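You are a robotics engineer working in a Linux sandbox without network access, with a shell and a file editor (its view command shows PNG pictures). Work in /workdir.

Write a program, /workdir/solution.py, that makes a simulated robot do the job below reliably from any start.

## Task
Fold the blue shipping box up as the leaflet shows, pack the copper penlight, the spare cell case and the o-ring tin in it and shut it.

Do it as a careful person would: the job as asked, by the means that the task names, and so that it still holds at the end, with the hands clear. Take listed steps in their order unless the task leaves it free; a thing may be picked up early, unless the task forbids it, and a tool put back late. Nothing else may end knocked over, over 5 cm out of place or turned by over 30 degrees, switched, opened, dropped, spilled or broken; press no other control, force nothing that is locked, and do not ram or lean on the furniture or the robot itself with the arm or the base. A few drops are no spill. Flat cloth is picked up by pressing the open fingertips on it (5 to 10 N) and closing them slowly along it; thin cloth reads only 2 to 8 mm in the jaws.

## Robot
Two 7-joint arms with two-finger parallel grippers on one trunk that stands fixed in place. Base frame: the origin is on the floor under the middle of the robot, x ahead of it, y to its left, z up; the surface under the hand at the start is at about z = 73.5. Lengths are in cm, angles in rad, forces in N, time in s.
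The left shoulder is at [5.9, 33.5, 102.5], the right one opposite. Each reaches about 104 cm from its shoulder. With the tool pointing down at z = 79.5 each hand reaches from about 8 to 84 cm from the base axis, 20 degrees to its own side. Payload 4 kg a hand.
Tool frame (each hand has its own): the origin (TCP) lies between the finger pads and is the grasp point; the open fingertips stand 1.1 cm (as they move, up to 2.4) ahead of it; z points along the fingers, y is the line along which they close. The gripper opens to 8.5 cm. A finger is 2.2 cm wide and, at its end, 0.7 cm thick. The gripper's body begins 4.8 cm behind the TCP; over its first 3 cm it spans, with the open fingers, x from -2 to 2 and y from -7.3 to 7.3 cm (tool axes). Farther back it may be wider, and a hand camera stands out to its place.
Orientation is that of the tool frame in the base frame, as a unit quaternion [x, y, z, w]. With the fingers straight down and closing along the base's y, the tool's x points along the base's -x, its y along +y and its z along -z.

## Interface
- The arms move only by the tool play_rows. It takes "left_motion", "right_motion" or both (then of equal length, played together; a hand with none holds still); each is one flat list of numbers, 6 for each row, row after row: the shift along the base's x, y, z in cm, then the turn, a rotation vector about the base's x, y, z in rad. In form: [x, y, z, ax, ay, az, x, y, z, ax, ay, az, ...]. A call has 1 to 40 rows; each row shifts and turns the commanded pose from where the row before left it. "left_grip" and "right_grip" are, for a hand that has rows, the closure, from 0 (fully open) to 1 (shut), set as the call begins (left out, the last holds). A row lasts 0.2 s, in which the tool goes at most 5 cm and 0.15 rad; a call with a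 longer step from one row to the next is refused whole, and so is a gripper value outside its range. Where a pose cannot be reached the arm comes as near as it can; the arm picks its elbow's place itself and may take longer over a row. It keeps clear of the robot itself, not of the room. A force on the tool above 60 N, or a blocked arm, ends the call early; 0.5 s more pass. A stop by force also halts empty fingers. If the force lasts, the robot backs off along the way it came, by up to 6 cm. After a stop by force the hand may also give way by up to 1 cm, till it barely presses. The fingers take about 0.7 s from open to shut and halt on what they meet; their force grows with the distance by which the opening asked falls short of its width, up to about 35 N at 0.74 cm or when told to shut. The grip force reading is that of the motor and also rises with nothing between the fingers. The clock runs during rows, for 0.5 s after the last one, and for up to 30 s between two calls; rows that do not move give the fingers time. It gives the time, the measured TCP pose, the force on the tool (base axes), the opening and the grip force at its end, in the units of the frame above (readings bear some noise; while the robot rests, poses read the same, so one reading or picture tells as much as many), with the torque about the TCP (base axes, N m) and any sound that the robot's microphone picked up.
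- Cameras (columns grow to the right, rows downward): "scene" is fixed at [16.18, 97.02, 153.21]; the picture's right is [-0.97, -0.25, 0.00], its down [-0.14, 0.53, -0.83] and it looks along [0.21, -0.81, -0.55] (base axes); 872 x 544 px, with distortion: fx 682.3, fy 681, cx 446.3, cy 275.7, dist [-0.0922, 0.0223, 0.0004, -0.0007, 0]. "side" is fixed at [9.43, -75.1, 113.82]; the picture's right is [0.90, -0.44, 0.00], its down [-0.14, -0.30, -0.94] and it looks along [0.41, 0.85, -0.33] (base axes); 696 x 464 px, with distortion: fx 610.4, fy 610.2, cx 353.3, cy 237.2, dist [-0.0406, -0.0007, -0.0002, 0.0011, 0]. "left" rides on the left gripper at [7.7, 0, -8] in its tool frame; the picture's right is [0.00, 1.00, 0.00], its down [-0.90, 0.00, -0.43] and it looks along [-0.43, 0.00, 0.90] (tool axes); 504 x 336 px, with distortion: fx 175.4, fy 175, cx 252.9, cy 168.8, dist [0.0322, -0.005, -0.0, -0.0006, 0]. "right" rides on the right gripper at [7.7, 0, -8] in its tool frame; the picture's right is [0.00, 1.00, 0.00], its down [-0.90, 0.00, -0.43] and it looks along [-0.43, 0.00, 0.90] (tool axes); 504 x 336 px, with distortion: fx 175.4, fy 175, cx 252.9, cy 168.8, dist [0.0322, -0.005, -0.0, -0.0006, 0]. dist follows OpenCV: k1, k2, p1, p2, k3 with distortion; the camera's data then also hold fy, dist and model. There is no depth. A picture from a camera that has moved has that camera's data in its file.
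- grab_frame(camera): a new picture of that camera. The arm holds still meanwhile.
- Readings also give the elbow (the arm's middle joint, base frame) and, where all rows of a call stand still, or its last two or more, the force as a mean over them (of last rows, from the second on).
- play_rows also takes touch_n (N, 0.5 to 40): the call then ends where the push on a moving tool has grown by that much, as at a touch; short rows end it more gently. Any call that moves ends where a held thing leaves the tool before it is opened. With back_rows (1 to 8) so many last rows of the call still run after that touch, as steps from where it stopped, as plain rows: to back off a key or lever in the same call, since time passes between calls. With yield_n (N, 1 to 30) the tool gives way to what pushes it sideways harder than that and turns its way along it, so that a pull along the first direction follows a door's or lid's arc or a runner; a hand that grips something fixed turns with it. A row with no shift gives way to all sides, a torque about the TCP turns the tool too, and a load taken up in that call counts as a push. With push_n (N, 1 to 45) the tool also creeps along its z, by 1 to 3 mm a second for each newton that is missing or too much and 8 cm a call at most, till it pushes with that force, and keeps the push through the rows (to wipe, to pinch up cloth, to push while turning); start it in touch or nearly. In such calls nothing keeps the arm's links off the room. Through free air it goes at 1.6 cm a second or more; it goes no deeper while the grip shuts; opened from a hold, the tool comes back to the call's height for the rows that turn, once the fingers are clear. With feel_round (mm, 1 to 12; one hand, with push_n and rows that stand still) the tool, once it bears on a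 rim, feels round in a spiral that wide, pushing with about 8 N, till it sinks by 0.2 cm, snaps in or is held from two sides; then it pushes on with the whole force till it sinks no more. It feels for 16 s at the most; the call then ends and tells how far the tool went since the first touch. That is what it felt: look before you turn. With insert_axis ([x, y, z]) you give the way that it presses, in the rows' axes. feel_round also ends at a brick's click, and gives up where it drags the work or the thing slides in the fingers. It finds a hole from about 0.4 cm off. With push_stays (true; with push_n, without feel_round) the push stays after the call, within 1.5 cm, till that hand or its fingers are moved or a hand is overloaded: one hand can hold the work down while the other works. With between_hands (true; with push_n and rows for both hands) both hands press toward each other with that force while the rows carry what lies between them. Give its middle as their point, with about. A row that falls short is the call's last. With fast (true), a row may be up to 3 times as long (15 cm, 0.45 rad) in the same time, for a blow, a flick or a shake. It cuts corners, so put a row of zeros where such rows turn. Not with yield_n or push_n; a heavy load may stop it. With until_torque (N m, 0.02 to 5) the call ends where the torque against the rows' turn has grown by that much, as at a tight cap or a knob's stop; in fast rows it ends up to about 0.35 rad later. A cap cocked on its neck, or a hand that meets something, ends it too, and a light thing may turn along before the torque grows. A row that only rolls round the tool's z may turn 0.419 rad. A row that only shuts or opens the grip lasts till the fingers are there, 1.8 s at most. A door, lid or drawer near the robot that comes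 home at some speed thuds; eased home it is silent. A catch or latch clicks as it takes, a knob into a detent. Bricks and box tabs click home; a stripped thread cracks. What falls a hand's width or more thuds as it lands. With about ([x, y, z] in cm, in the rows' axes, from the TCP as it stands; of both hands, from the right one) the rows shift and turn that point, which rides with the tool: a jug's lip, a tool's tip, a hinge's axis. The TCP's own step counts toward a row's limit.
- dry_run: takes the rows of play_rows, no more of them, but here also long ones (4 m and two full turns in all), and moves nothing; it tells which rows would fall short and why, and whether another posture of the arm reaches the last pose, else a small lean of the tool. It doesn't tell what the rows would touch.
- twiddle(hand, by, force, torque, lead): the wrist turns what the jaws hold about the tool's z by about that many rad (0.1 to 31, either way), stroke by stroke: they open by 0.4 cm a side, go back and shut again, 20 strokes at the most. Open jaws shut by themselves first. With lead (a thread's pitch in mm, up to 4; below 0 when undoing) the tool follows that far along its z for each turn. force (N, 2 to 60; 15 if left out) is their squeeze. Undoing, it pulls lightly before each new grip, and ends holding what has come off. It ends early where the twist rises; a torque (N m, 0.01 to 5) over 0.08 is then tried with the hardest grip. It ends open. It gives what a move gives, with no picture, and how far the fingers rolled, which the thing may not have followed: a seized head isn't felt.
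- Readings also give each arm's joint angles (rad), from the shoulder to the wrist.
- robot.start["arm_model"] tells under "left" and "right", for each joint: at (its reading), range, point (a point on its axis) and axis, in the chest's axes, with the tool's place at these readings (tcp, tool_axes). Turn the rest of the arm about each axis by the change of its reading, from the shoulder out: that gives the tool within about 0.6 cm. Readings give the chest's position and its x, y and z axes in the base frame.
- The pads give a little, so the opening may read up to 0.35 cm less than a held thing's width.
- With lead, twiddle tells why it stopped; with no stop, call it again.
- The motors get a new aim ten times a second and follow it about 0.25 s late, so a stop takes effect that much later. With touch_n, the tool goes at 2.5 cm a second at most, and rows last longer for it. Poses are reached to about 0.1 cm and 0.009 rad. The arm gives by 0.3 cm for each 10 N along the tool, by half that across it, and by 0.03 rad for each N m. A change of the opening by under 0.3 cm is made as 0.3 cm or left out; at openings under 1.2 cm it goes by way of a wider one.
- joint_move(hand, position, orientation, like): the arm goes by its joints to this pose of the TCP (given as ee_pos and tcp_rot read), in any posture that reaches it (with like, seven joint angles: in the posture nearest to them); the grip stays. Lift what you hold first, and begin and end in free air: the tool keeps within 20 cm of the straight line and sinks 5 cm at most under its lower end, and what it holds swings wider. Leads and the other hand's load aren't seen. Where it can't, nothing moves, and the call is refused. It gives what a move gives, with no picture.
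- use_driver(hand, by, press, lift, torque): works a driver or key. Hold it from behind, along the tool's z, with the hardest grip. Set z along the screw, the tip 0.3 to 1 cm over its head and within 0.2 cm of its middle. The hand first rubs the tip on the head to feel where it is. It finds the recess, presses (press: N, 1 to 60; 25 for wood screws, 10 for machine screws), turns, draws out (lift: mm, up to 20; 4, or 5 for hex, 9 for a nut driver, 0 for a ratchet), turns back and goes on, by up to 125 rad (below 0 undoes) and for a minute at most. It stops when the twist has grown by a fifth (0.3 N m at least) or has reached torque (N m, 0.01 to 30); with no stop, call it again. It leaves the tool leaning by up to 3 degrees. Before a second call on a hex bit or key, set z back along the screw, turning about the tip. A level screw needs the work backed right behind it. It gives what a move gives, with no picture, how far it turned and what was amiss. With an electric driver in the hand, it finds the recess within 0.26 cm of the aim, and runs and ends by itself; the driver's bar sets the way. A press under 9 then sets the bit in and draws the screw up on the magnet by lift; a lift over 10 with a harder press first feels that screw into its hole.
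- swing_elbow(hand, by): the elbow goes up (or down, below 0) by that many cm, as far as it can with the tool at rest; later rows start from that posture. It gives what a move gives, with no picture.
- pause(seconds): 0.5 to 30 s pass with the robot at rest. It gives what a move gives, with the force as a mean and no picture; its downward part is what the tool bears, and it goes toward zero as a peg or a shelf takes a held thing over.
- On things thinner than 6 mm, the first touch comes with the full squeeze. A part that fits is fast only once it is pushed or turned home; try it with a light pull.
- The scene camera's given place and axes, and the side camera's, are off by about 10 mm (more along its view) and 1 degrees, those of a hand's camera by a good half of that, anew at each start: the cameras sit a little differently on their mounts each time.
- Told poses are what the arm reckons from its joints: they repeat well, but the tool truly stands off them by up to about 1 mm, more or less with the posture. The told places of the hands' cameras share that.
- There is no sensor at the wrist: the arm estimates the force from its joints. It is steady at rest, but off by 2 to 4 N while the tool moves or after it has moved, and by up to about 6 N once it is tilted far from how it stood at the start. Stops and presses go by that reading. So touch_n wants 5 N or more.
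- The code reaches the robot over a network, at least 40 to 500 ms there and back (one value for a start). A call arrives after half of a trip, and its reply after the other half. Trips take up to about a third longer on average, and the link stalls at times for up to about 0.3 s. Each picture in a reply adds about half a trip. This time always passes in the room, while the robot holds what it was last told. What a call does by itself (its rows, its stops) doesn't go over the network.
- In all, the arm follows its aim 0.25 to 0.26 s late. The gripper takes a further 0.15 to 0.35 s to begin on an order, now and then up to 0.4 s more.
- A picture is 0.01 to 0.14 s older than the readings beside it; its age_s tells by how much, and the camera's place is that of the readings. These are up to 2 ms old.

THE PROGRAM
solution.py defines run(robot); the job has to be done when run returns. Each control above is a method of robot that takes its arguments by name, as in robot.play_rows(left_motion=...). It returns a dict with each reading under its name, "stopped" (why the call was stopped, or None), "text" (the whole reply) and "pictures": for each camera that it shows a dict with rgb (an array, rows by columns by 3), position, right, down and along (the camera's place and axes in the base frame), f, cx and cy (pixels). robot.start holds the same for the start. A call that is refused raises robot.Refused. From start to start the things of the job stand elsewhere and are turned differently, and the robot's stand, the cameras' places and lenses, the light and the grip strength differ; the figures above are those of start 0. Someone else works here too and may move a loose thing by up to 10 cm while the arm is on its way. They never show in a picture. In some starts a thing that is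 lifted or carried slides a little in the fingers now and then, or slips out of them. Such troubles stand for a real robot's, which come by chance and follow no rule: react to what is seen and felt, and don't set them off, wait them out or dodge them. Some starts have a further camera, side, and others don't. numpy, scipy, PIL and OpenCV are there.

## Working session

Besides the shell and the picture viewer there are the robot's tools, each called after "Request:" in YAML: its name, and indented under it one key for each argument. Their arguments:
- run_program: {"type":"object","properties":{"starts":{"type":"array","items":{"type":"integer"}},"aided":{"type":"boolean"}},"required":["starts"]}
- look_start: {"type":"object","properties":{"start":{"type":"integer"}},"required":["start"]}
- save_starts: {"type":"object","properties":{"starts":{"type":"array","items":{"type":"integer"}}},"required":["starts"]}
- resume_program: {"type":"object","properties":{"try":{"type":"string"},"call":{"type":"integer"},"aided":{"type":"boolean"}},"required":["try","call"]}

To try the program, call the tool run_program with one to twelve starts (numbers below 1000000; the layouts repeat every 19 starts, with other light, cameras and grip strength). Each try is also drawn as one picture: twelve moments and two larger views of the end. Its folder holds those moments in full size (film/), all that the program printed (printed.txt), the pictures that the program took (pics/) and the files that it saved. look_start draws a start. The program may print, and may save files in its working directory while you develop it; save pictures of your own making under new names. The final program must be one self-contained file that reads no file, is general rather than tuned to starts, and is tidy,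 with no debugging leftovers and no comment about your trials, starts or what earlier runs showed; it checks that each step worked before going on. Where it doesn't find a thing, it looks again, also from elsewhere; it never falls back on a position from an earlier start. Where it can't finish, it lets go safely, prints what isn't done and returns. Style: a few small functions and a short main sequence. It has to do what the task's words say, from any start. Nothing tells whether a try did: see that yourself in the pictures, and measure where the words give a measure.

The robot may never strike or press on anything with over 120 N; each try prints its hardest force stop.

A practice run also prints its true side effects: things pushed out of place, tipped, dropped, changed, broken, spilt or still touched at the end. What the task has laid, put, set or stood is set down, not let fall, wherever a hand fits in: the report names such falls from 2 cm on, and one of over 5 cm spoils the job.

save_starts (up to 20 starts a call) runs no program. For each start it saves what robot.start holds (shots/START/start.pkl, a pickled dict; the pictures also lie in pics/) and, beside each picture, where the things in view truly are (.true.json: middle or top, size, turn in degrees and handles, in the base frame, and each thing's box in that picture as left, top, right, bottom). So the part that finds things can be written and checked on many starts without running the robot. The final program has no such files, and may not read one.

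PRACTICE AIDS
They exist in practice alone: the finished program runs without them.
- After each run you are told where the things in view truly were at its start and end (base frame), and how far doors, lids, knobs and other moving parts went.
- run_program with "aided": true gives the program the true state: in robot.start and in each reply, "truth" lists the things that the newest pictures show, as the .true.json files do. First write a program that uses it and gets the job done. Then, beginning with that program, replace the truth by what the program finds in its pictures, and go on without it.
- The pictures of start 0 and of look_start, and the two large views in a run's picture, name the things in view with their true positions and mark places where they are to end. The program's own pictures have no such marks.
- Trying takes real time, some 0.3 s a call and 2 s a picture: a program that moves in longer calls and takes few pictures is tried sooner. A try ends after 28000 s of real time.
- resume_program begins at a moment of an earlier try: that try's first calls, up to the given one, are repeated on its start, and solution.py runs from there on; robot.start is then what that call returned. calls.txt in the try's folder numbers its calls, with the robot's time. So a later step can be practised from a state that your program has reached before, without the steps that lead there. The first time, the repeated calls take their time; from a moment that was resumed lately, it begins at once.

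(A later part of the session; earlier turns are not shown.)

```bash
cd /workdir && cat src/e_steps.py
```

```text
# ---------------------------------------------------------------- looking

def survey(rig):
    """Find the blank, true up both hand cameras on its outline, and map the things and the free table."""
    for y in (-3, 15, -20):
        rig.set_frame((46, y, 90), 1)
        for arm in rig.arms:
            rig.place_arm(arm, P(arm.side * 17, 6, 29, 90))
        views = rig.look()
        for x, y, z, roll in ((17, 0, 19, 90), (14, -8, 29, 180)):
            rig.move({arm: arm.route(P(arm.side * x, y, z, 90 + arm.side * roll), z) for arm in rig.arms})
            views += rig.look()

        def shape(values):
            rig.arms[0].mount[:], rig.arms[1].mount[:] = values[3:9], values[9:]
            return card_points(values[:3], {})

        values, met = fit_outline(views, shape, np.r_[search_card(views, {}, 1), [0] * 12], [10, 10, 30] + [1] * 12)
        if met > 0.8:
            bodies = shape(values)
            rig.set_frame(values[:3], 1 if sin(values[2]) > 0 else -1)
            rig.places = {thing: find_thing(views, thing) for thing in THINGS}
            bodies += [thing_points(thing, place) for thing, place in rig.places.items() if place is not None]
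            rig.free = free_table(views, bodies)
            return
    raise Failed('the flat box was not found')


def stand_back(rig):
    """Lift both hands to where their cameras overlook the card."""
    rig.move({arm: [arm.raised(12), rig.above(rig.middle() + [0, 15 * arm.side], 20, arm.at[3])] for arm in rig.arms})


def locate(rig, views, names=()):
    """Fit the card's pose and the named folds; tells whether its outline was met."""
    start = [*rig.pose, *(rig.angles[name] for name in names)]
    values, met = fit_outline(views, lambda v: rig.card(v[:3], zip(names, v[3:])), start, [3, 3, 9] + [8] * len(names))
    if met > 0.7:
        rig.set_frame(values[:3])
        rig.angles.update(zip(names, values[3:]))
    return met > 0.7


def inspect(rig, expected=()):
    """Stand back and measure the card, trying all angles for the folds just worked on."""
    stand_back(rig)
    views = rig.look()
    rig.angles.update(expected)
    for _ in range(2):
        for name, angle in dict(expected).items():
            rig.angles[name] = max(range(0, 121, 5), key=lambda trial: sum(
                view.match(rig.card(changes={name: trial})) for view in views) - abs(trial - angle))
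        if locate(rig, views, list(rig.angles)):
            return views
        rig.set_frame(search_card(views, rig.angles, rig.mirror))
    raise Failed('the box does not look as it should')


def attempt(rig, what, step, expected=(), good=lambda: True):
    """Do a step and look at the outcome, up to three times."""
    for _ in range(3):
        try:
            step()
        except Failed as trouble:
            print(f'{what}: {trouble}')
            inspect(rig, expected)
            continue
        inspect(rig, expected)
        if good():
            return
        print(f'{what}: not yet')
    raise Failed(f'could not {what}')


# ---------------------------------------------------------------- the things

def overlook(rig, arm, spot, height):
    """Bring the open hand's camera over a place on the table and look."""
    make_room(rig, arm, spot)
    arm.approach(*arm.route(rig.above((spot[0] - 3, spot[1]), height, rig.ahead()), height), width=8.5)
    return rig.look(arm)


def seek(rig, thing):
    """Look for a thing all over the table."""
    for y in (12, -12):
        for x in (42, 58, 28):
            stand_back(rig)
            place = find_thing(overlook(rig, rig.arms[y < 0], (x, y), 28), thing)
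            if place is not None:
                return place
    raise Failed(f'the {thing.name} was not found')


def make_room(rig, arm, spot):
    """Send the other hand well to its own side of a place where this one is to work."""
    idle = rig.other(arm)
    if (idle.aim[0][1] - spot[1]) * idle.side < 25:
        idle.move(idle.raised(20), rig.above((44, spot[1] + 28 * idle.side), 22, idle.at[3]))


def grasp_pose(rig, arm, thing, place):
    """A grip across the thing's middle, with fingers and camera away from what stands near."""
    others = [thing_points(*item) for item in rig.places.items() if item[0] is not thing and item[1] is not None]
    free = rig.free & ~footprint(others)
    room = clearance(free) - clearance(~free)

    def cost(pose):
        tcp, rotation = arm.to_base(pose)
        probes = tcp + rotation.apply([(0, 4, 0), (0, -4, 0), (0, 6.5, 0), (0, -6.5, 0), (9, 0, 0)])
        crowding = np.maximum(2 - sample(room, (probes[:, 1::-1] - GRID[0, 0, ::-1]) / CELL), 0).sum()
        twist = abs(wrap(pose[3] - arm.middle()))
        return crowding + twist / 60 + 100 * (twist > 150)

    along = rig.mirror * (place[2] - rig.pose[2])
    turns = range(0, 360, 15 if thing.length == thing.width else 180)
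    return min((rig.above(place, GRIP_HEIGHT, along + extra) for extra in turns), key=cost)


def holds(arm, thing):
    return abs(arm.read('width') - thing.width) < 0.8


def pick_up(rig, thing):
    """Come over a thing till it is seen under the hand, and take it; gives the arm."""
    for _ in range(8):
        if rig.places[thing] is None:
            rig.places[thing] = seek(rig, thing)
        place = rig.places[thing]
        arm = rig.arms[int(place[1] < rig.middle()[1])]
        make_room(rig, arm, place)
        pose = grasp_pose(rig, arm, thing, place)
        height = 12 if np.hypot(*(pose - arm.at)[:2]) < 3 else 20
        arm.approach(*arm.route(P(*pose[:2], 9, pose[3]), height), width=min(thing.width + 2.2, 8.5))
        seen = rig.places[thing] = find_thing(rig.look(arm), thing)
        if seen is None or np.hypot(*(seen - place)[:2]) > 2:
            continue
        pose = grasp_pose(rig, arm, thing, seen)
        pose[3] = arm.at[3] + (wrap(pose[3] - arm.at[3], 180) if thing.length > thing.width else 0)
        arm.move(P(*pose[:2], 3.5, pose[3]), pose, step=1.8)
        arm.move(width=thing.width, grip=1, wait=4)
        arm.move(arm.raised(GRIP_HEIGHT + 1.5))
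        if holds(arm, thing):
            return arm
        let_go(arm, thing.width + 2.2)
    raise Failed(f'the {thing.name} could not be picked up')


def let_go(arm, width):
    arm.move(width=width, wait=4)
    arm.move(arm.raised(12))


def carry(arm, thing, path, floor=0):
    """Take the held thing along a path and set it down at its end; tells whether it came along."""
    for pose in path:
        arm.move(*arm.route(pose, pose[2])[:-1])
        if not holds(arm, thing):
            arm.move(arm.raised(12))
            return False
    arm.aim = arm.measured()
    arm.move(P(*pose[:2], floor + GRIP_HEIGHT + 1, pose[3]), step=1.5)
    arm.move(P(*pose[:2], floor + GRIP_HEIGHT - 0.15, pose[3]), step=0.5)
    let_go(arm, float(arm.read('width')) + 0.9)
    return True


# ---------------------------------------------------------------- laying the blank out

def sideways_path(rig):
    """The blank's poses on its way to lie across the robot's front, amid the free table."""
    sweepable = rig.free | (np.cumsum(rig.free, axis=0) == 0) & rig.free.any(0)
    score = (10 * np.minimum(clearance(sweepable), 24) + 5 * np.minimum(clearance(rig.free), 16.5)
             + ndimage.distance_transform_edt(sweepable, (1.5 * CELL, CELL)) - 0.3 * np.abs(GRID[..., 0] - 44))
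    start = np.r_[rig.middle(), rig.pose[2]]
    centred = np.r_[GRID.reshape(-1, 2)[np.where(rig.free, score, 0).argmax()], start[2]]
    turned = centred + [0, 0, wrap(90 * rig.mirror - start[2])]
    path = np.vstack([np.linspace(a, b, int(np.linalg.norm((b - a) / [1.2, 1.2, 4.5])) + 2)[1:]
                      for a, b in ((start, centred), (centred, turned))])
    return path - MIDDLE * np.c_[cos(path[:, 2]), sin(path[:, 2]), 0 * path[:, 2]]


def clear_area(rig, area):
    """Set down elsewhere each thing that lies in an area."""
    for _ in range(9):
        for thing in THINGS:
            if rig.places[thing] is None:
                rig.places[thing] = seek(rig, thing)
        prints = {thing: footprint([thing_points(thing, place)]) for thing, place in rig.places.items()}
        thing = next((thing for thing in THINGS if (prints[thing] & area).any()), None)
        if thing is None:
            return
        arm = pick_up(rig, thing)
        others = np.any([mask for other, mask in prints.items() if other is not thing], axis=0)
        room = clearance(rig.free & ~area & (clearance(~others) > 2))
        far = np.linalg.norm(GRID - [5.9, 33.5 * arm.side], axis=2) > 66
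        score = np.minimum(room, thing.length / 2 + 2.5) - 0.03 * np.linalg.norm(GRID - rig.places[thing][:2], axis=2)
        spot = GRID.reshape(-1, 2)[(score - 9 * far).argmax()]
        make_room(rig, arm, spot)
        rig.places[thing][:2] = spot
        pose = grasp_pose(rig, arm, thing._replace(length=thing.width), rig.places[thing])
        carry(arm, thing, [P(*pose[:2], GRIP_HEIGHT + 3, pose[3])])
        rig.places[thing] = find_thing(rig.look(arm), thing)
    raise Failed('the things could not be moved out of the way')


def make_space(rig):
    """Clear the table where the blank will sweep and where the fingers work round it."""
    path = sideways_path(rig)
    swept = footprint([points for pose in [rig.pose, *path] for points in rig.card(pose)])
    lanes = [np.array([(x, y) for x in xs for y in ys]) @ axes(pose[2], rig.mirror)[:2, :2].T + pose[:2]
             for pose, xs, ys in ((rig.pose, (-4, 4), (-18, 0)), (path[-1], (-13, 15), (-18, 18)), (path[-1], (-21, 26), (-6, 6)))]
    clear_area(rig, (clearance(~swept) < 1.2) | footprint(lanes))


def side_arm(rig, s):
    """The arm that works on a side wall."""
    return rig.front if (cos(rig.pose[2]) > -0.15) == (s == FAR) else rig.back


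def lay_out(rig):
    """Turn the blank by its standing side till each hand has one end of it before it."""
    def grip(z):
        return P(0, -9.3, z, 0 if arm is rig.front else 180)

    arm, path = side_arm(rig, FAR), sideways_path(rig)
    make_room(rig, arm, path[-1])
    arm.approach(*arm.route(grip(7), 10), width=4.5)
    arm.move(grip(2.2))
    arm.move(width=CARD, grip=1, wait=4)
    plan = []
    for pose in path:
        rig.set_frame(pose)
        plan.append(arm.to_base(grip(2.35)))
    rig.play({arm: plan})
    rig.set_frame(rig.pose)
    let_go(arm, 4.5)


# ---------------------------------------------------------------- folding

def hold(arm, x, y, camera, lean, top=CARD, depth=1.5):
    """Press the card down with the shut fingers, leaning away from the other hand."""
    def pose(z):
        return P(x, y, z, camera, lean, (FINGER * cos(camera), FINGER * sin(camera)))

    arm.approach(*arm.route(pose(top + 1.2), 10), width=0)
    arm.move(pose(top - depth), step=0.7)
    if arm.force()[2] < 10:
        raise Failed('the holding hand found nothing to press on')


class Hinge:
    """Poses of a shut hand whose fingers' narrow side faces a crease from outside."""

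    def __init__(self, x, y, bearing):
        self.point, self.bearing = np.array([x, y]), bearing
        self.outward = np.array([cos(bearing), sin(bearing)])

    def at(self, out, z, lean=0):
        return P(*self.point + out * self.outward, z, self.bearing, lean * self.outward, -FINGER * self.outward)

    def arc(self, angle, radius, lean=0):
        return self.at(radius * cos(angle), radius * sin(angle), lean)

    def against(self, angle, radius, lean=0):
        """Touching the outer face of the panel as it stands at an angle."""
        return self.at(radius * cos(angle) + CARD / 2 * sin(angle), 0.2 + radius * sin(angle) - CARD / 2 * cos(angle), lean)


def hover(rig, arm, pose):
    """Come over the place of work and check the held card's place from there."""
    arm.approach(*arm.route(pose, 10), width=0)
    before = rig.pose
    if not locate(rig, rig.look(arm)) or np.hypot(*(rig.pose - before)[:2]) > 1.5:
        raise Failed('the box has moved')


def lift_edge(rig, arm, hinge, length):
    """Press on a flat panel's edge, so that friction takes it up along its arc."""
    hover(rig, arm, hinge.at(length + 1, 10))
    arm.approach(hinge.at(length + 0.9, 0.6))
    arm.move(hinge.at(length + 0.8, -0.15), hinge.at(length - 0.85, -0.15), step=0.5)
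    arm.move(*[hinge.arc(angle, length - 0.9) for angle in range(10, 61, 10)])


def crease(rig, arm, hinge, length, over, seconds=3, lean=0):
    """Lift a panel and bend it well past its angle, since it springs back."""
    def pose(angle):
        return hinge.against(angle, length - 1.2, np.interp(angle, (60, 120), (0, lean)))

    lift_edge(rig, arm, hinge, length)
    arm.move(*map(pose, np.linspace(75, over, 7)))
    rig.pause(seconds)
    arm.move(*map(pose, np.linspace(over - 20, 60, 5)), hinge.at(length - 1, length))


def fold_side(rig, s):
    arm = side_arm(rig, s)
    holder = rig.other(arm)
    camera = holder.middle() + np.clip(wrap(-90 * s - holder.middle()), -145, 145)
    hold(holder, 0, -3 * s, camera, (0, -20 * s))
    crease(rig, arm, Hinge(0, 9.15 * s, 90 * s), 4.85, 135, 6)


def fold_ear(rig, s, e):
    arm, holder = (rig.back, rig.front)[::e]

    def pose(angle, radius, z):
        along, inward = radius * cos(angle), radius * sin(angle)
        corner = (-0.8 * e * sin(angle), -FINGER * s * np.clip(2 * cos(angle), -1, 1))
        return P(e * (5.83 + along), s * (9.5 - inward), z, 90 * s, (0, 8 * s), corner)

    hold(holder, -9 * e, 0, 90 + 90 * e, (-15 * e, 0), depth=1.1)
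    hover(rig, arm, pose(-30, 5.6, 10))
    arm.approach(pose(-30, 5.6, 0.9))
    arm.move(pose(0, 4.6, 0.9), pose(25, 4.5, 0.9), pose(50, 4.3, 1.2), pose(75, 4.2, 1.8), pose(100, 4.2, 1.8), step=1.2)
    arm.move(pose(125, 4.2, 1.6), pose(145, 4.2, 1.3), pose(160, 4.2, 1.3), step=1.2)
    rig.pause(1.5)
    arm.move(pose(130, 4.2, 1.8), pose(100, 4.2, 2), pose(60, 4.2, 2), step=1.5)


def crease_inner_wall(rig):
    hold(rig.back, -7.7, 0, 0, (28, 0))
    crease(rig, rig.front, Hinge(-10.95, 0, 180), 5.35, 132, 5, lean=20)


def raise_front_wall(rig):
    """Stand the front wall up in the half open fingers and roll the inner wall over the ears."""
    arm, hinge = rig.front, Hinge(-6.15, 0, 180)

    def fork(x, z, width, lean=-42):
        return P(x, -2.5, z, -90, (lean, -10), (-width / 2, 0))

    hold(rig.back, 4.3, 1, 90, (15, 15))
    lift_edge(rig, arm, hinge, 5.0)
    arm.move(hinge.against(75, 3.6), hinge.against(85, 3.6), hinge.against(60, 3.8), hinge.at(6, 4), hinge.at(9, 10))
    arm.approach(*arm.route(fork(-14, 3, 1.5), 10), fork(-12, 2, 1.5), width=1.5)
    arm.move(*[fork(-6.15 - 5 * cos(angle) - np.interp(angle, (36, 80), (1, 0)), 5 * sin(angle) - 0.95, 1.5)
               for angle in (36, 50, 60, 70, 80, 86)], step=0.8)
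    for width in (3, 4.4):
        arm.move(fork(-6.9, 3.8, width), width=width, step=0.3, wait=2)
    arm.move(fork(-6.5, 3.8, 4.4), step=0.3)
    arm.move(*[fork(-6.4, z, 4.4, lean) for z, lean in ((2.8, -40), (2, -37), (1.5, -30), (1.5, -20))], step=0.4)
    for width, lean in ((3.2, -12), (2, -5)):
        arm.move(fork(-6.4, 1.3, width, lean), width=width, step=0.5, wait=2)
    lock_tabs(rig)


def lock_tabs(rig):
    """Pinch the double wall and press on its top till the tabs click into the floor."""
    def press(z):
        return P(-5.5, 4, z, 90, (0, 12), (0, FINGER))

    rig.front.move(P(-5.8, -2.5, 1.5, -90, (0, -10)), width=0.8, step=0.5, wait=4)
    rig.back.approach(rig.back.raised(9), press(9), press(6.5), width=0)
    for z in (4.2, 3.7, 3.3):
        rig.back.move(press(z), step=0.3)
        if 'click' in rig.heard:
            break
    rig.back.move(press(9))
    if 'click' in rig.heard:
        rig.front.move(P(-10.8, -2.5, 1.5, -90, (0, -10)), step=1.2)
        rig.set_frame([*rig.to_base(np.array([-5, 0, 0]))[:2], rig.pose[2]])
    rig.front.move(width=3, wait=3)


def fold_wing(rig, s):
    arm, holder = (rig.front, rig.back)[::s]
    hold(holder, 17, -2 * s, -90 * s, (0, -20 * s))
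    crease(rig, arm, Hinge(17.8, 8.68 * s, 90 * s), 4.1, 165)


def fold_flap(rig):
    rig.back.move(*rig.back.route(P(29, 0, 12, 0), 12))
    hold(rig.front, 14, 0, 180, (-20, 0))
    crease(rig, rig.back, Hinge(22.27, 0, 0), 4.05, 150)


def steady(rig):
    hold(rig.front, -7.6, 0, 180, (-25, 0), top=4.45, depth=1.1)


def raise_back_wall(rig):
    """Lift the lid by its end, reach under it and push the back wall upright."""
    arm, lid, wall = rig.back, Hinge(10.95, 0, 0), Hinge(6.3, 0, 0)
    steady(rig)
    hover(rig, arm, lid.at(14, 10))
    arm.approach(lid.at(13.5, 0.6))
    arm.move(lid.at(12.35, -0.1), lid.at(10.45, -0.1), step=0.5)
    arm.move(*[lid.arc(angle, 10.4) for angle in (5, 12, 20, 30, 40)], lid.arc(50, 10.6), lid.arc(60, 10.7), step=1.2)
    arm.move(lid.arc(50, 11.5), lid.arc(30, 13), lid.arc(15, 11, 45), step=2)
    arm.move(*[lid.arc(angle, 8.8, 45) for angle in (18, 30, 45, 55, 66)], lid.arc(62, 2, 45), step=1.2)
    arm.move(*[wall.arc(*stage) for stage in ((30, 4.9, 45), (45, 4.5, 45), (60, 4.2, 40), (75, 4, 35), (92, 3.8, 30))], step=0.8)
    rig.pause(3)
    arm.move(wall.at(5.7, 3, 45), wall.at(13.7, 6, 45), wall.at(14, 10), step=1.5)


def pack(rig, thing):
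    """Set a thing down on its place in the box, going round the open lid."""
    arm = pick_up(rig, thing)
    make_room(rig, arm, rig.pose)
    height, (x, y), side = GRIP_HEIGHT + 6.4, arm.at[:2], np.sign(arm.at[1])
    detour = [P(x, side * max(abs(y), 20), height, arm.at[3]), P(2, side * 20, height, arm.at[3])] if x > 7 else []
    if not carry(arm, thing, [*detour, P(*thing.slot, height, -90)], CARD):
        raise Failed('it slipped')
    rig.places[thing] = find_thing(overlook(rig, arm, rig.pose, 14), thing, CARD)
    arm.move(arm.raised(20))


def packed(rig, thing):
    place = rig.places[thing]
    if place is None:
        return False
    corners = rig.to_work(np.c_[thing_points(thing, place), np.zeros(4)])
    return (np.abs(corners[:, :2]) < (5.5, 8.8)).all()


def shut(rig):
    """Swing the lid over, tuck its flap in behind the front wall and press it home."""
    def lid(wall, angle):
        slope = wall + angle
        x = 6.15 + 4.8 * cos(wall) + 9.8 * cos(slope) + CARD / 2 * sin(slope)
        z = CARD / 2 + 4.8 * sin(wall) + 9.8 * sin(slope) - CARD / 2 * cos(slope)
        return Hinge(0, 0, 0).at(x, z, np.interp(slope, (60, 110), (35, 20)))

    def flap(x, z):
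        return Hinge(0, 0, 180).at(-x, z, 30)

    steady(rig)
    hover(rig, rig.back, Hinge(0, 0, 0).at(21, 12))
    rig.back.approach(lid(30, 18))
    rig.back.move(*[lid(*stage) for stage in ((45, 25), (60, 35), (80, 40), (86, 50), (86, 60), (86, 68))], step=1.2)
    rig.front.move(flap(-5.8, 5.7), flap(-7.5, 5.9), flap(-7.3, 7.2), flap(-6, 6.9), flap(-4.35, 6.3), step=0.7)
    rig.back.move(lid(87, 73), step=0.6)
    rig.front.move(flap(-4.8, 6.1), step=0.6)
    rig.back.move(lid(88, 80), step=0.6)
    rig.front.move(flap(-9, 6.2), step=1)
    rig.back.move(lid(90, 85), lid(90, 90), lid(90, 94), step=0.5)
    rig.pause(2)


def fold_up(rig):
    def fold(what, step, name, rest, least):
        attempt(rig, what, step, {name: rest}, lambda: rig.angles[name] > least)

    fold('fold a side up', lambda: fold_side(rig, FAR), ('side', FAR), 76, 66)
    attempt(rig, 'turn the blank', lambda: lay_out(rig), good=lambda: abs(wrap(rig.pose[2] - 90, 180)) < 8)
    fold('fold a side up', lambda: fold_side(rig, NEAR), ('side', NEAR), 76, 66)
    for e in (-1, 1):
        for s in (NEAR, FAR):
            fold('fold an ear in', lambda: fold_ear(rig, s, e), ('ear', s, e), 82, 60)
    attempt(rig, 'crease the inner wall', lambda: crease_inner_wall(rig), {'inner': 60, 'top': 14}, lambda: rig.angles['inner'] + rig.angles['top'] > 55)
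    attempt(rig, 'lock the front wall', lambda: raise_front_wall(rig), {'front': 90, 'top': 78, 'inner': 102}, lambda: 'click' in rig.heard)
    for s in (NEAR, FAR):
        fold('fold a lid wing', lambda: fold_wing(rig, s), ('wing', s), 91, 84)
    fold('fold the lid flap', lambda: fold_flap(rig), 'flap', 79, 68)
    attempt(rig, 'raise the back wall', lambda: raise_back_wall(rig), {'back': 44, 'lid': 24}, lambda: rig.angles['back'] > 30)


def run(robot):
    rig = Rig(robot)
    survey(rig)
    attempt(rig, 'make space', lambda: make_space(rig))
    fold_up(rig)
    for thing in THINGS:
        attempt(rig, f'pack the {thing.name}', lambda: pack(rig, thing), good=lambda: packed(rig, thing))
    attempt(rig, 'shut the lid', lambda: shut(rig), {'back': 88, 'lid': 92}, lambda: rig.angles['back'] + rig.angles['lid'] > 174)
```

```bash
cd /workdir && cat s1.py && cat e2.py | head -150
```

```text
def sidehand(s): return (BACK,FRONT) if s>0 else (FRONT,BACK)
def press(g,k,x,y,cam,lx,ly,depth=1.4,z=.3,hi=9):
    H=lambda h:P(x,y,h,cam,lx,ly,1.1*cos(cam),1.1*sin(cam))
    g.move(k,[H(hi),H(z+1.2)],w=0,wait=1,sync=True); g.move(k,H(z-depth),v=.7,tag='press')
def rise(g,k,z=9):
    q=g.par[k].copy(); q[2]=z; g.move(k,q)
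def fold(g,k,hinge,d,length,cam,amax,T=3,hi=9):
    """flat panel from hinge point along unit d"""
    hinge=np.array(hinge,float); d=np.array(d,float)
    L=lambda u,z:P(*(hinge+u*d),z,cam,0,0,*(-1.1*d))
    g.move(k,[L(length+1,hi),L(length+.9,.6)],w=0,wait=1,sync=True); g.move(k,[L(length+.8,-.15),L(length-.85,-.15)],v=.5,tag='edge')
    r=length-.9
    g.move(k,[L(r*cos(a),r*sin(a)) for a in range(10,61,10)],v=1,tag='lifted')
    A=lambda a,r=length-1.15:L(r*cos(a)+.15*sin(a),.2+r*sin(a)-.15*cos(a))
    g.move(k,[A(a) for a in np.linspace(75,amax,7)],v=1.2,tag='over'); g.look(k)
    g.pause(T)
    g.move(k,[A(a) for a in np.linspace(amax-20,60,5)]+[L(length-1,length),L(length-1,hi)],v=1.5,tag='rel')
def wing(g,s,amax=165):
    k,h=sidehand(s)
    g.move(k,P(17.8,s*14,9,s*90))
    press(g,h,17,-s*2,-s*90,0,-s*20)
    fold(g,k,(17.8,s*8.68),(0,s),4.1,s*90,amax)
    rise(g,h)
def flap(g,amax=150):
    g.move(BACK,[P(28,0,9,90),P(28,0,9,360)])
    g.move(FRONT,[P(10,0,10,-90),P(10,0,10,-180)])
    press(g,FRONT,14,0,-180,-20,0)
    fold(g,BACK,(22.27,0),(1,0),4.03,360,amax)
    rise(g,FRONT)
def steady(g,depth=1.1):
    H=lambda z:P(-5.6,0,z,-180,-25,0,1.1)
    g.move(FRONT,[H(11),H(6.6)],w=0,wait=1,sync=True); g.move(FRONT,H(5.4-depth),v=.6,tag='steady')
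def backwall(g):
    steady(g)
    L=lambda u,z,l=0:P(u,0,z,360,l,0,-1.1)
    g.move(BACK,[L(25,9),L(24.5,.6)],w=0,wait=1,sync=True); g.move(BACK,[L(23.3,-0.1),L(21.4,-.1)],v=.5,tag='edge')
    g.move(BACK,[L(10.95+10.4*cos(a),10.4*sin(a)) for a in (5,12,20,30,40)],v=1.2,tag='lifted')
    A=lambda a,r,l=0:L(10.95+r*cos(a),r*sin(a),l)
    g.move(BACK,[A(50,10.6),A(60,10.7)],v=1.2,tag='lifted')
    g.move(BACK,[A(50,11.5),A(30,13),A(15,11,45)],v=2,tag='released')
    g.move(BACK,[A(a,8.8,45) for a in (18,30,45,55,66)],v=1.2,tag='again')
    g.move(BACK,A(62,2,45),v=1.2,tag='under'); g.look(FRONT)
    for a,r,l in ((30,4.9,45),(45,4.5,45),(60,4.2,40),(75,4,35),(92,3.8,30)):
        g.move(BACK,L(6.3+r*cos(a),r*sin(a),l),v=.8,tag=f'bw {a}')
    g.look(BACK); g.pause(3)
    g.move(BACK,[L(12,3,45),L(20,6,45)],v=1.5,tag='rel'); g.look(BACK)
def LP(b,l,r=9.8):
    t=b+l
    return P(6.15+4.8*cos(b)+r*cos(t)+.15*sin(t),0,.15+4.8*sin(b)+r*sin(t)-.15*cos(t),360,np.interp(t,[60,110,150],[35,20,20]),0,-1.1)
def tuck(g):
    F=lambda u,z:P(u,0,z,-180,-30,0,1.1)
    g.move(FRONT,[F(-5.8,5.9),F(-7.5,6.3),F(-7.3,8.2)],v=.8,tag='round')
    g.move(FRONT,[F(-6,7.9),F(-4.4,7.3)],v=.6,tag='push')
    g.move(BACK,LP(87,73),v=.6,tag='lid')
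    g.move(FRONT,[F(-4.9,6.3)],v=.6,tag='push')
    g.move(BACK,LP(88,80),v=.6,tag='lid'); g.look('scene')
    g.move(FRONT,[F(-9,7)],v=1,tag='away')
    for l in (85,90,93,96,99): g.move(BACK,LP(90,l),v=.5,tag='lid')
    g.look('scene'); g.pause(2)
    rise(g,BACK,8); g.pause(2); rise(g,BACK,16); g.look('scene',BACK); g.pause(5)
HAND={1:'left',-1:'right'}
def mv(x,s,p,w=None,**kw):
    if w is not None: kw['lw' if s>0 else 'rw']=w
    return x.move(**{HAND[s]:p},**kw)
def hold(x,s):
    H=lambda z:P(0,s*3,z,s*270,0,s*20,1.1)
    mv(x,s,[H(8),H(1.5)],w=0,hold=1,sync=True); mv(x,s,H(-1.0),v=.6,tag='hold')
def unhold(x,s):
    mv(x,s,[P(0,s*3,8,s*270,0,s*20),P(0,s*16,8,s*270)])
def side(x,s,T=5):
    L=lambda y,z:P(0,s*y,z,s*270,0,0,-1.1)
    mv(x,s,[L(15,8),L(14.8,.6)],w=0,hold=1,sync=True); mv(x,s,[L(14.7,-0.15),L(13.1,-.15)],v=.5,tag='edge')
    mv(x,s,[L(9.15+3.9*cos(a),3.9*sin(a)) for a in range(10,61,10)],v=1,tag='lifted')
    A=lambda a,r=3.6:L(9.15+r*cos(a)+.15*sin(a),.2+r*sin(a)-.15*cos(a))
    mv(x,s,[A(a) for a in range(75,136,15)],v=1.2,tag='over')
    x.pause(T)
    mv(x,s,[A(a) for a in (120,100,80,60)]+[L(13,4),L(13,8)],v=1.5,tag='rel')
def ear(x,s,e,w=2.8,deep=2.6):
    E=lambda u,v,z=1.5,l=35,w=0:P(e*(5.83+u),s*(9.5-v),z,s*180,0,s*l,0,s*(w/2+.7))
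    mv(x,s,[E(5.4,-3.5,8,0),E(5.4,-3)],w=0)
    mv(x,s,[E(5.4,1.0)],v=1.2,tag='ear a')
    mv(x,s,[E(4.5,3.0)],v=1.2,tag='ear a')
    mv(x,s,[E(2.4,4.2,2,10)],v=1.2,tag='ear a')
    mv(x,s,[E(2.4,4.2,2.2,10,4.5)],w=4.5,hold=3,tag='open')
    mv(x,s,[E(-1.5,4.2,2.8,10,4.5)],v=1.2,tag='ear b')
    mv(x,s,[E(-deep,w-.1,2.8,10,w)],w=w,v=.6,hold=3,tag='ear b'); x.look(HAND[s])
    mv(x,s,[E(2.8,2.5,3,10,w),E(2.8,2.5,8,0,w)],v=1.5,tag='ear c')
def front(x):
    H=lambda z:P(4.3,-1,z,-270,15,-15,1.1)
    mv(x,-1,[H(8),H(1.8)],w=0,hold=1,sync=True); mv(x,-1,H(-1.3),v=.6,tag='hold'); x.look('right')
    L=lambda u,z:P(-u,1,z,180,0,0,1.1)
    mv(x,1,[L(17.3,8),L(17.2,.6)],w=0,hold=1,sync=True); mv(x,1,[L(17.1,-.15),L(15.45,-.15)],v=.5,tag='edge')
    for A in ((7,15),(22,30),(40,50),(60,70),(80,89)): mv(x,1,[L(6.15+r*cos(a),r*sin(a)) for a in A for r in [np.interp(a,[0,25],[9.3,8.9])]],v=1,tag=f'b{A}')
    mv(x,1,[L(9,10.5),L(17,8)],tag='rel')
def roll(x):
    F=lambda u,z,w,lx=0,o=.7:P(u,2,z,270,lx,10,0,w/2+o)
    mv(x,1,[F(-15,5,4.5,-25)],w=4.5,hold=1,sync=True)
    for u,z,lx,o in ((-12.3,5.5,-25,.7),(-9.3,7.7,-30,.7),(-6.6,8.3,-35,.7),(-4.9,7.8,-35,.7),(-3.6,6.4,-35,0),(-2.9,5.1,-35,0),(-2.4,3.4,-25,0)):
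        mv(x,1,F(u,z,4.5,lx,o),v=.8,tag='roll')
        if z in (6.4,3.4): x.look('left')
    for w,u,z,lx in ((3,-3.5,2.2,-15),(2,-4.4,1.6,-5)):
        mv(x,1,F(u,z,w,lx,0),w=w,v=.5,hold=1,tag=f'pinch {w}')
    x.look('left')
    G=P(-5.8,2,1.4,270,0,10)
    mv(x,1,G,w=1.2,v=.5,hold=3,tag=f'pinch')
    mv(x,1,G,w=0.5,v=.5,hold=3,tag=f'pinch')
    mv(x,1,G,w=0,v=.5,hold=3,tag=f'pinch')
    mv(x,1,P(-5.8,2,1.8,270,0,10),w=4,hold=3,tag='open')
    x.look('left','right')
def crease(x,amax=140,T=5):
    H=lambda z:P(-7.7,0,z,-180,28,0,1.1)
    mv(x,-1,[P(0,-3,9,-270,0,-20),P(-3,-1,10,-180,20,0),P(-4,0,4,-180,28,0,1.1),H(1.8)],w=0,hold=1,sync=True); mv(x,-1,H(-1.0),v=.6,tag='hold'); x.look('right')
    L=lambda u,z,l=0:P(-u,0,z,0,-l,0,-1.1)
    mv(x,1,[P(-18,14,10,180),L(19,8),L(17.2,.6)],w=0,hold=1,sync=True); mv(x,1,[L(17.1,-.15),L(15.45,-.15)],v=.5,tag='edge'); x.look('left')
    mv(x,1,[L(10.95+4.45*cos(a),4.45*sin(a)) for a in range(10,61,10)],v=1,tag='lifted')
    A=lambda a,r=4.1:L(10.95+r*cos(a)+.15*sin(a),.2+r*sin(a)-.15*cos(a),np.interp(a,[60,120],[0,20]))
    mv(x,1,[A(a) for a in (75,90,105,120)],v=1.2,tag='over')
    mv(x,1,[A(a) for a in (130,amax)],v=1.2,tag='over')
    x.pause(T); x.look('scene','left')
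    mv(x,1,[A(a) for a in (120,100,80,60)]+[L(16,4)],v=1.5,tag='rel')
def front2(x,amax=85):
    H=lambda z:P(4.3,-1,z,-270,15,-15,1.1)
    mv(x,-1,[P(-7.7,0,1.5,-180,28,0,1.1),P(-3,0,5,-180,28,0,1.1),P(0,0,9,-180,20,0),H(9),H(1.8)],w=0,hold=1,sync=True); mv(x,-1,H(-1.3),v=.6,tag='hold')
    L=lambda u,z,l=0:P(-u,0,z,0,-l,0,-1.1)
    mv(x,1,[L(14,.6)],w=0,hold=1,sync=True); mv(x,1,[L(12,.2),L(11.7,-.1),L(10.3,-.1)],v=.5,tag='edge'); x.look('left')
    for A in ((10,20,30),(40,50,60)): mv(x,1,[L(6.15+4.1*cos(a),4.1*sin(a)) for a in A],v=1,tag='lifted')
    A=lambda a,r=3.6:L(6.15+r*cos(a)+.15*sin(a),.2+r*sin(a)-.15*cos(a))
    mv(x,1,A(75),v=1,tag='up'); mv(x,1,A(amax),v=1,tag='up'); x.look('left','right')
def roll2(x):
    F=lambda u,z,w,lx=0,o=.3:P(u,1,z,270,lx,10,0,w/2+o)
    mv(x,1,[P(-12,0,4,0,0,0,-1.1),P(-14,4,12,0),P(-14,4,12,270),F(-9,8,4.5,-30)],w=4.5,hold=1,sync=True,tag='above')
    for u,z,lx in ((-6.6,7.2,-30),(-4.3,6.4,-30),(-3.3,5.3,-30),(-3.0,4.3,-30),(-3.1,3.2,-25)):
        mv(x,1,F(u,z,4.5,lx),v=.8,tag='roll')
        if z in (5.3,3.2): x.look('left')
    for w,u,z,lx in ((3,-3.5,2.4,-15),(2,-4.4,1.6,-5)):
        mv(x,1,F(u,z,w,lx,0),w=w,v=.5,hold=1,tag=f'pinch {w}')
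    x.look('left')
    G=P(-5.8,1,1.4,270,0,10)
    mv(x,1,G,w=1.2,v=.5,hold=3,tag=f'pinch')
    mv(x,1,G,w=0,v=.5,hold=3,tag=f'pinch')
    mv(x,1,P(-5.8,1,1.8,270,0,10),w=4,hold=3,tag='open')
    x.look('left','right')
def roll3(x,L=-42):
    O=lambda u,z,w,lx=L:P(u,1,z,270,lx,10,0,-w/2)
    mv(x,1,[P(-12,0,4,0,0,0,-1.1),P(-14,4,12,0),P(-14,4,12,270),O(-14,3,1.5),O(-12.0,2,1.5)],w=1.5,hold=1,sync=True,tag='above')
    for A in ((36,50,60),(70,80),(86,)):
        mv(x,1,[O(-6.15-5*cos(a)-np.interp(a,[36,80],[1.0,0]),.15+5*sin(a)-1.1,1.5) for a in A],v=.8,tag=f'raise {A}')
    x.look('left')
    for w in (3,4.4):
        mv(x,1,O(-6.9,3.8,w),w=w,v=.3,hold=2,tag=f'open {w}')
    mv(x,1,O(-6.5,3.8,w),v=.3,tag='in'); x.look('left')
    for z,lx in ((2.8,-40),(2.0,-37),(1.5,-30),(1.5,-20)):
        mv(x,1,O(-6.4,z,w,lx),v=.5,tag='roll')
        if lx in (-37,-20): x.look('left')
    for w,z,lx in ((3.2,1.3,-12),(2,1.3,-5)):
        mv(x,1,O(-6.4,z,w,lx),w=w,v=.5,hold=2,tag=f'pinch {w}')
    x.look('left')
    G=P(-5.8,1,1.4,270,0,10)
    mv(x,1,G,w=1.2,v=.5,hold=3,tag=f'pinch')
    mv(x,1,G,w=0,v=.5,hold=3,tag=f'pinch')
    mv(x,1,P(-5.8,1,1.8,270,0,10),w=4,hold=3,tag='open')
    x.look('left','right')
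def wing(x,s,amax=140,T=3):
    H=lambda z:P(17,-s*2,z,-s*270,0,-s*20,1.1)
    mv(x,-s,[H(9),H(1.5)],w=0,hold=1,sync=True); mv(x,-s,H(-1.0),v=.6,tag='hold')
    L=lambda y,z:P(17.8,s*y,z,s*270,0,0,-1.1)
    mv(x,s,[L(14,9),L(13.7,.6)],w=0,hold=1,sync=True); mv(x,s,[L(13.6,-0.15),L(11.9,-.15)],v=.5,tag='edge'); x.look(HAND[s])
    mv(x,s,[L(8.68+3.2*cos(a),3.2*sin(a)) for a in range(10,61,10)],v=1,tag='lifted')
    A=lambda a,r=3.0:L(8.68+r*cos(a)+.15*sin(a),.2+r*sin(a)-.15*cos(a))
    mv(x,s,[A(a) for a in np.linspace(75,amax,6)],v=1.2,tag='over')
    x.pause(T)
    mv(x,s,[A(a) for a in (120,100,80,60)]+[L(12,4),L(12,9)],v=1.5,tag='rel')
    mv(x,-s,[H(9),P(17,-s*14,9,-s*270)])
def flap(x,amax=150,T=3):
    H=lambda z:P(15,-1,z,-270,-10,-20,1.1)
    mv(x,-1,[H(9),H(1.5)],w=0,hold=1,sync=True); mv(x,-1,H(-1.0),v=.6,tag='hold')
    L=lambda u,z:P(u,1,z,180,0,0,-1.1)
    mv(x,1,[L(27.5,9),L(27.2,.6)],w=0,hold=1,sync=True); mv(x,1,[L(27.1,-0.15),L(25.4,-.15)],v=.5,tag='edge'); x.look('left')
    mv(x,1,[L(22.27+3.15*cos(a),3.15*sin(a)) for a in range(10,61,10)],v=1,tag='lifted')
    A=lambda a,r=3.0:L(22.27+r*cos(a)+.15*sin(a),.2+r*sin(a)-.15*cos(a))
    mv(x,1,[A(a) for a in np.linspace(75,amax,6)],v=1.2,tag='over')
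    x.pause(T)
    mv(x,1,[A(a) for a in (120,100,80,60)]+[L(26,4)],v=1.5,tag='rel')
    mv(x,-1,H(9))
def lid(x):
    G=lambda z:P(-5.8,-1,z,-270,0,-15)
    mv(x,-1,[P(10,-1,10,-270,0,-15),G(10)],w=3.5,hold=1,sync=True); mv(x,-1,G(2.2)); mv(x,-1,G(2.2),w=0,hold=4); mv(x,-1,G(1.8),v=.4,tag='hold')
    L=lambda u,z,l=0:P(u,0,z,180,l,0,-1.1)
    mv(x,1,[L(25,.6)],w=0,hold=1,sync=True); mv(x,1,[L(23,-0.1),L(21.2,-.1)],v=.5,tag='edge')
    for A in ((5,10,20,30),(40,50,60),(70,80,88)): mv(x,1,[L(6.15+15.1*cos(a),15.1*sin(a)) for a in A],v=1.2,tag='lifted')
    x.look('scene')
    A=lambda a,r=10:L(6.15-r*sin(a)+.15*cos(a),4.95+r*cos(a)+.15*sin(a),np.interp(a,[0,45],[5,10]))
    for a in (15,30,45): mv(x,1,A(a),v=1.2,tag=f'over {a}')
    x.look('right','scene')
def lid2(x):
    L=lambda u,z,l=0:P(u,0,z,180,l,0,-1.1)
    mv(x,1,[L(25,14),L(23,.6)],w=0,hold=1,sync=True)
    for A in ((14,20,30),(40,50,60),(70,80,90,100)): mv(x,1,[L(6.15+16*cos(a),16*sin(a)-np.interp(a,[14,70],[3.4,1.2])) for a in A],v=1.2,tag='lifted')
    x.look('scene')
    A=lambda a,r=10:L(6.15-r*sin(a)+.15*cos(a),4.95+r*cos(a)+.15*sin(a),0)
    for a in (30,45): mv(x,1,A(a),v=1.2,tag=f'over {a}')
    x.look('right','scene')
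    mv(x,1,A(55),v=1.2,tag=f'over 55')
    x.look('right')
def LP(b,l,r=9.8):
    t=b+l
    return P(6.15+4.8*cos(b)+r*cos(t)+.15*sin(t),0,.15+4.8*sin(b)+r*sin(t)-.15*cos(t),180,np.interp(t,[60,110,150],[35,10,0]),0,-1.1)
```

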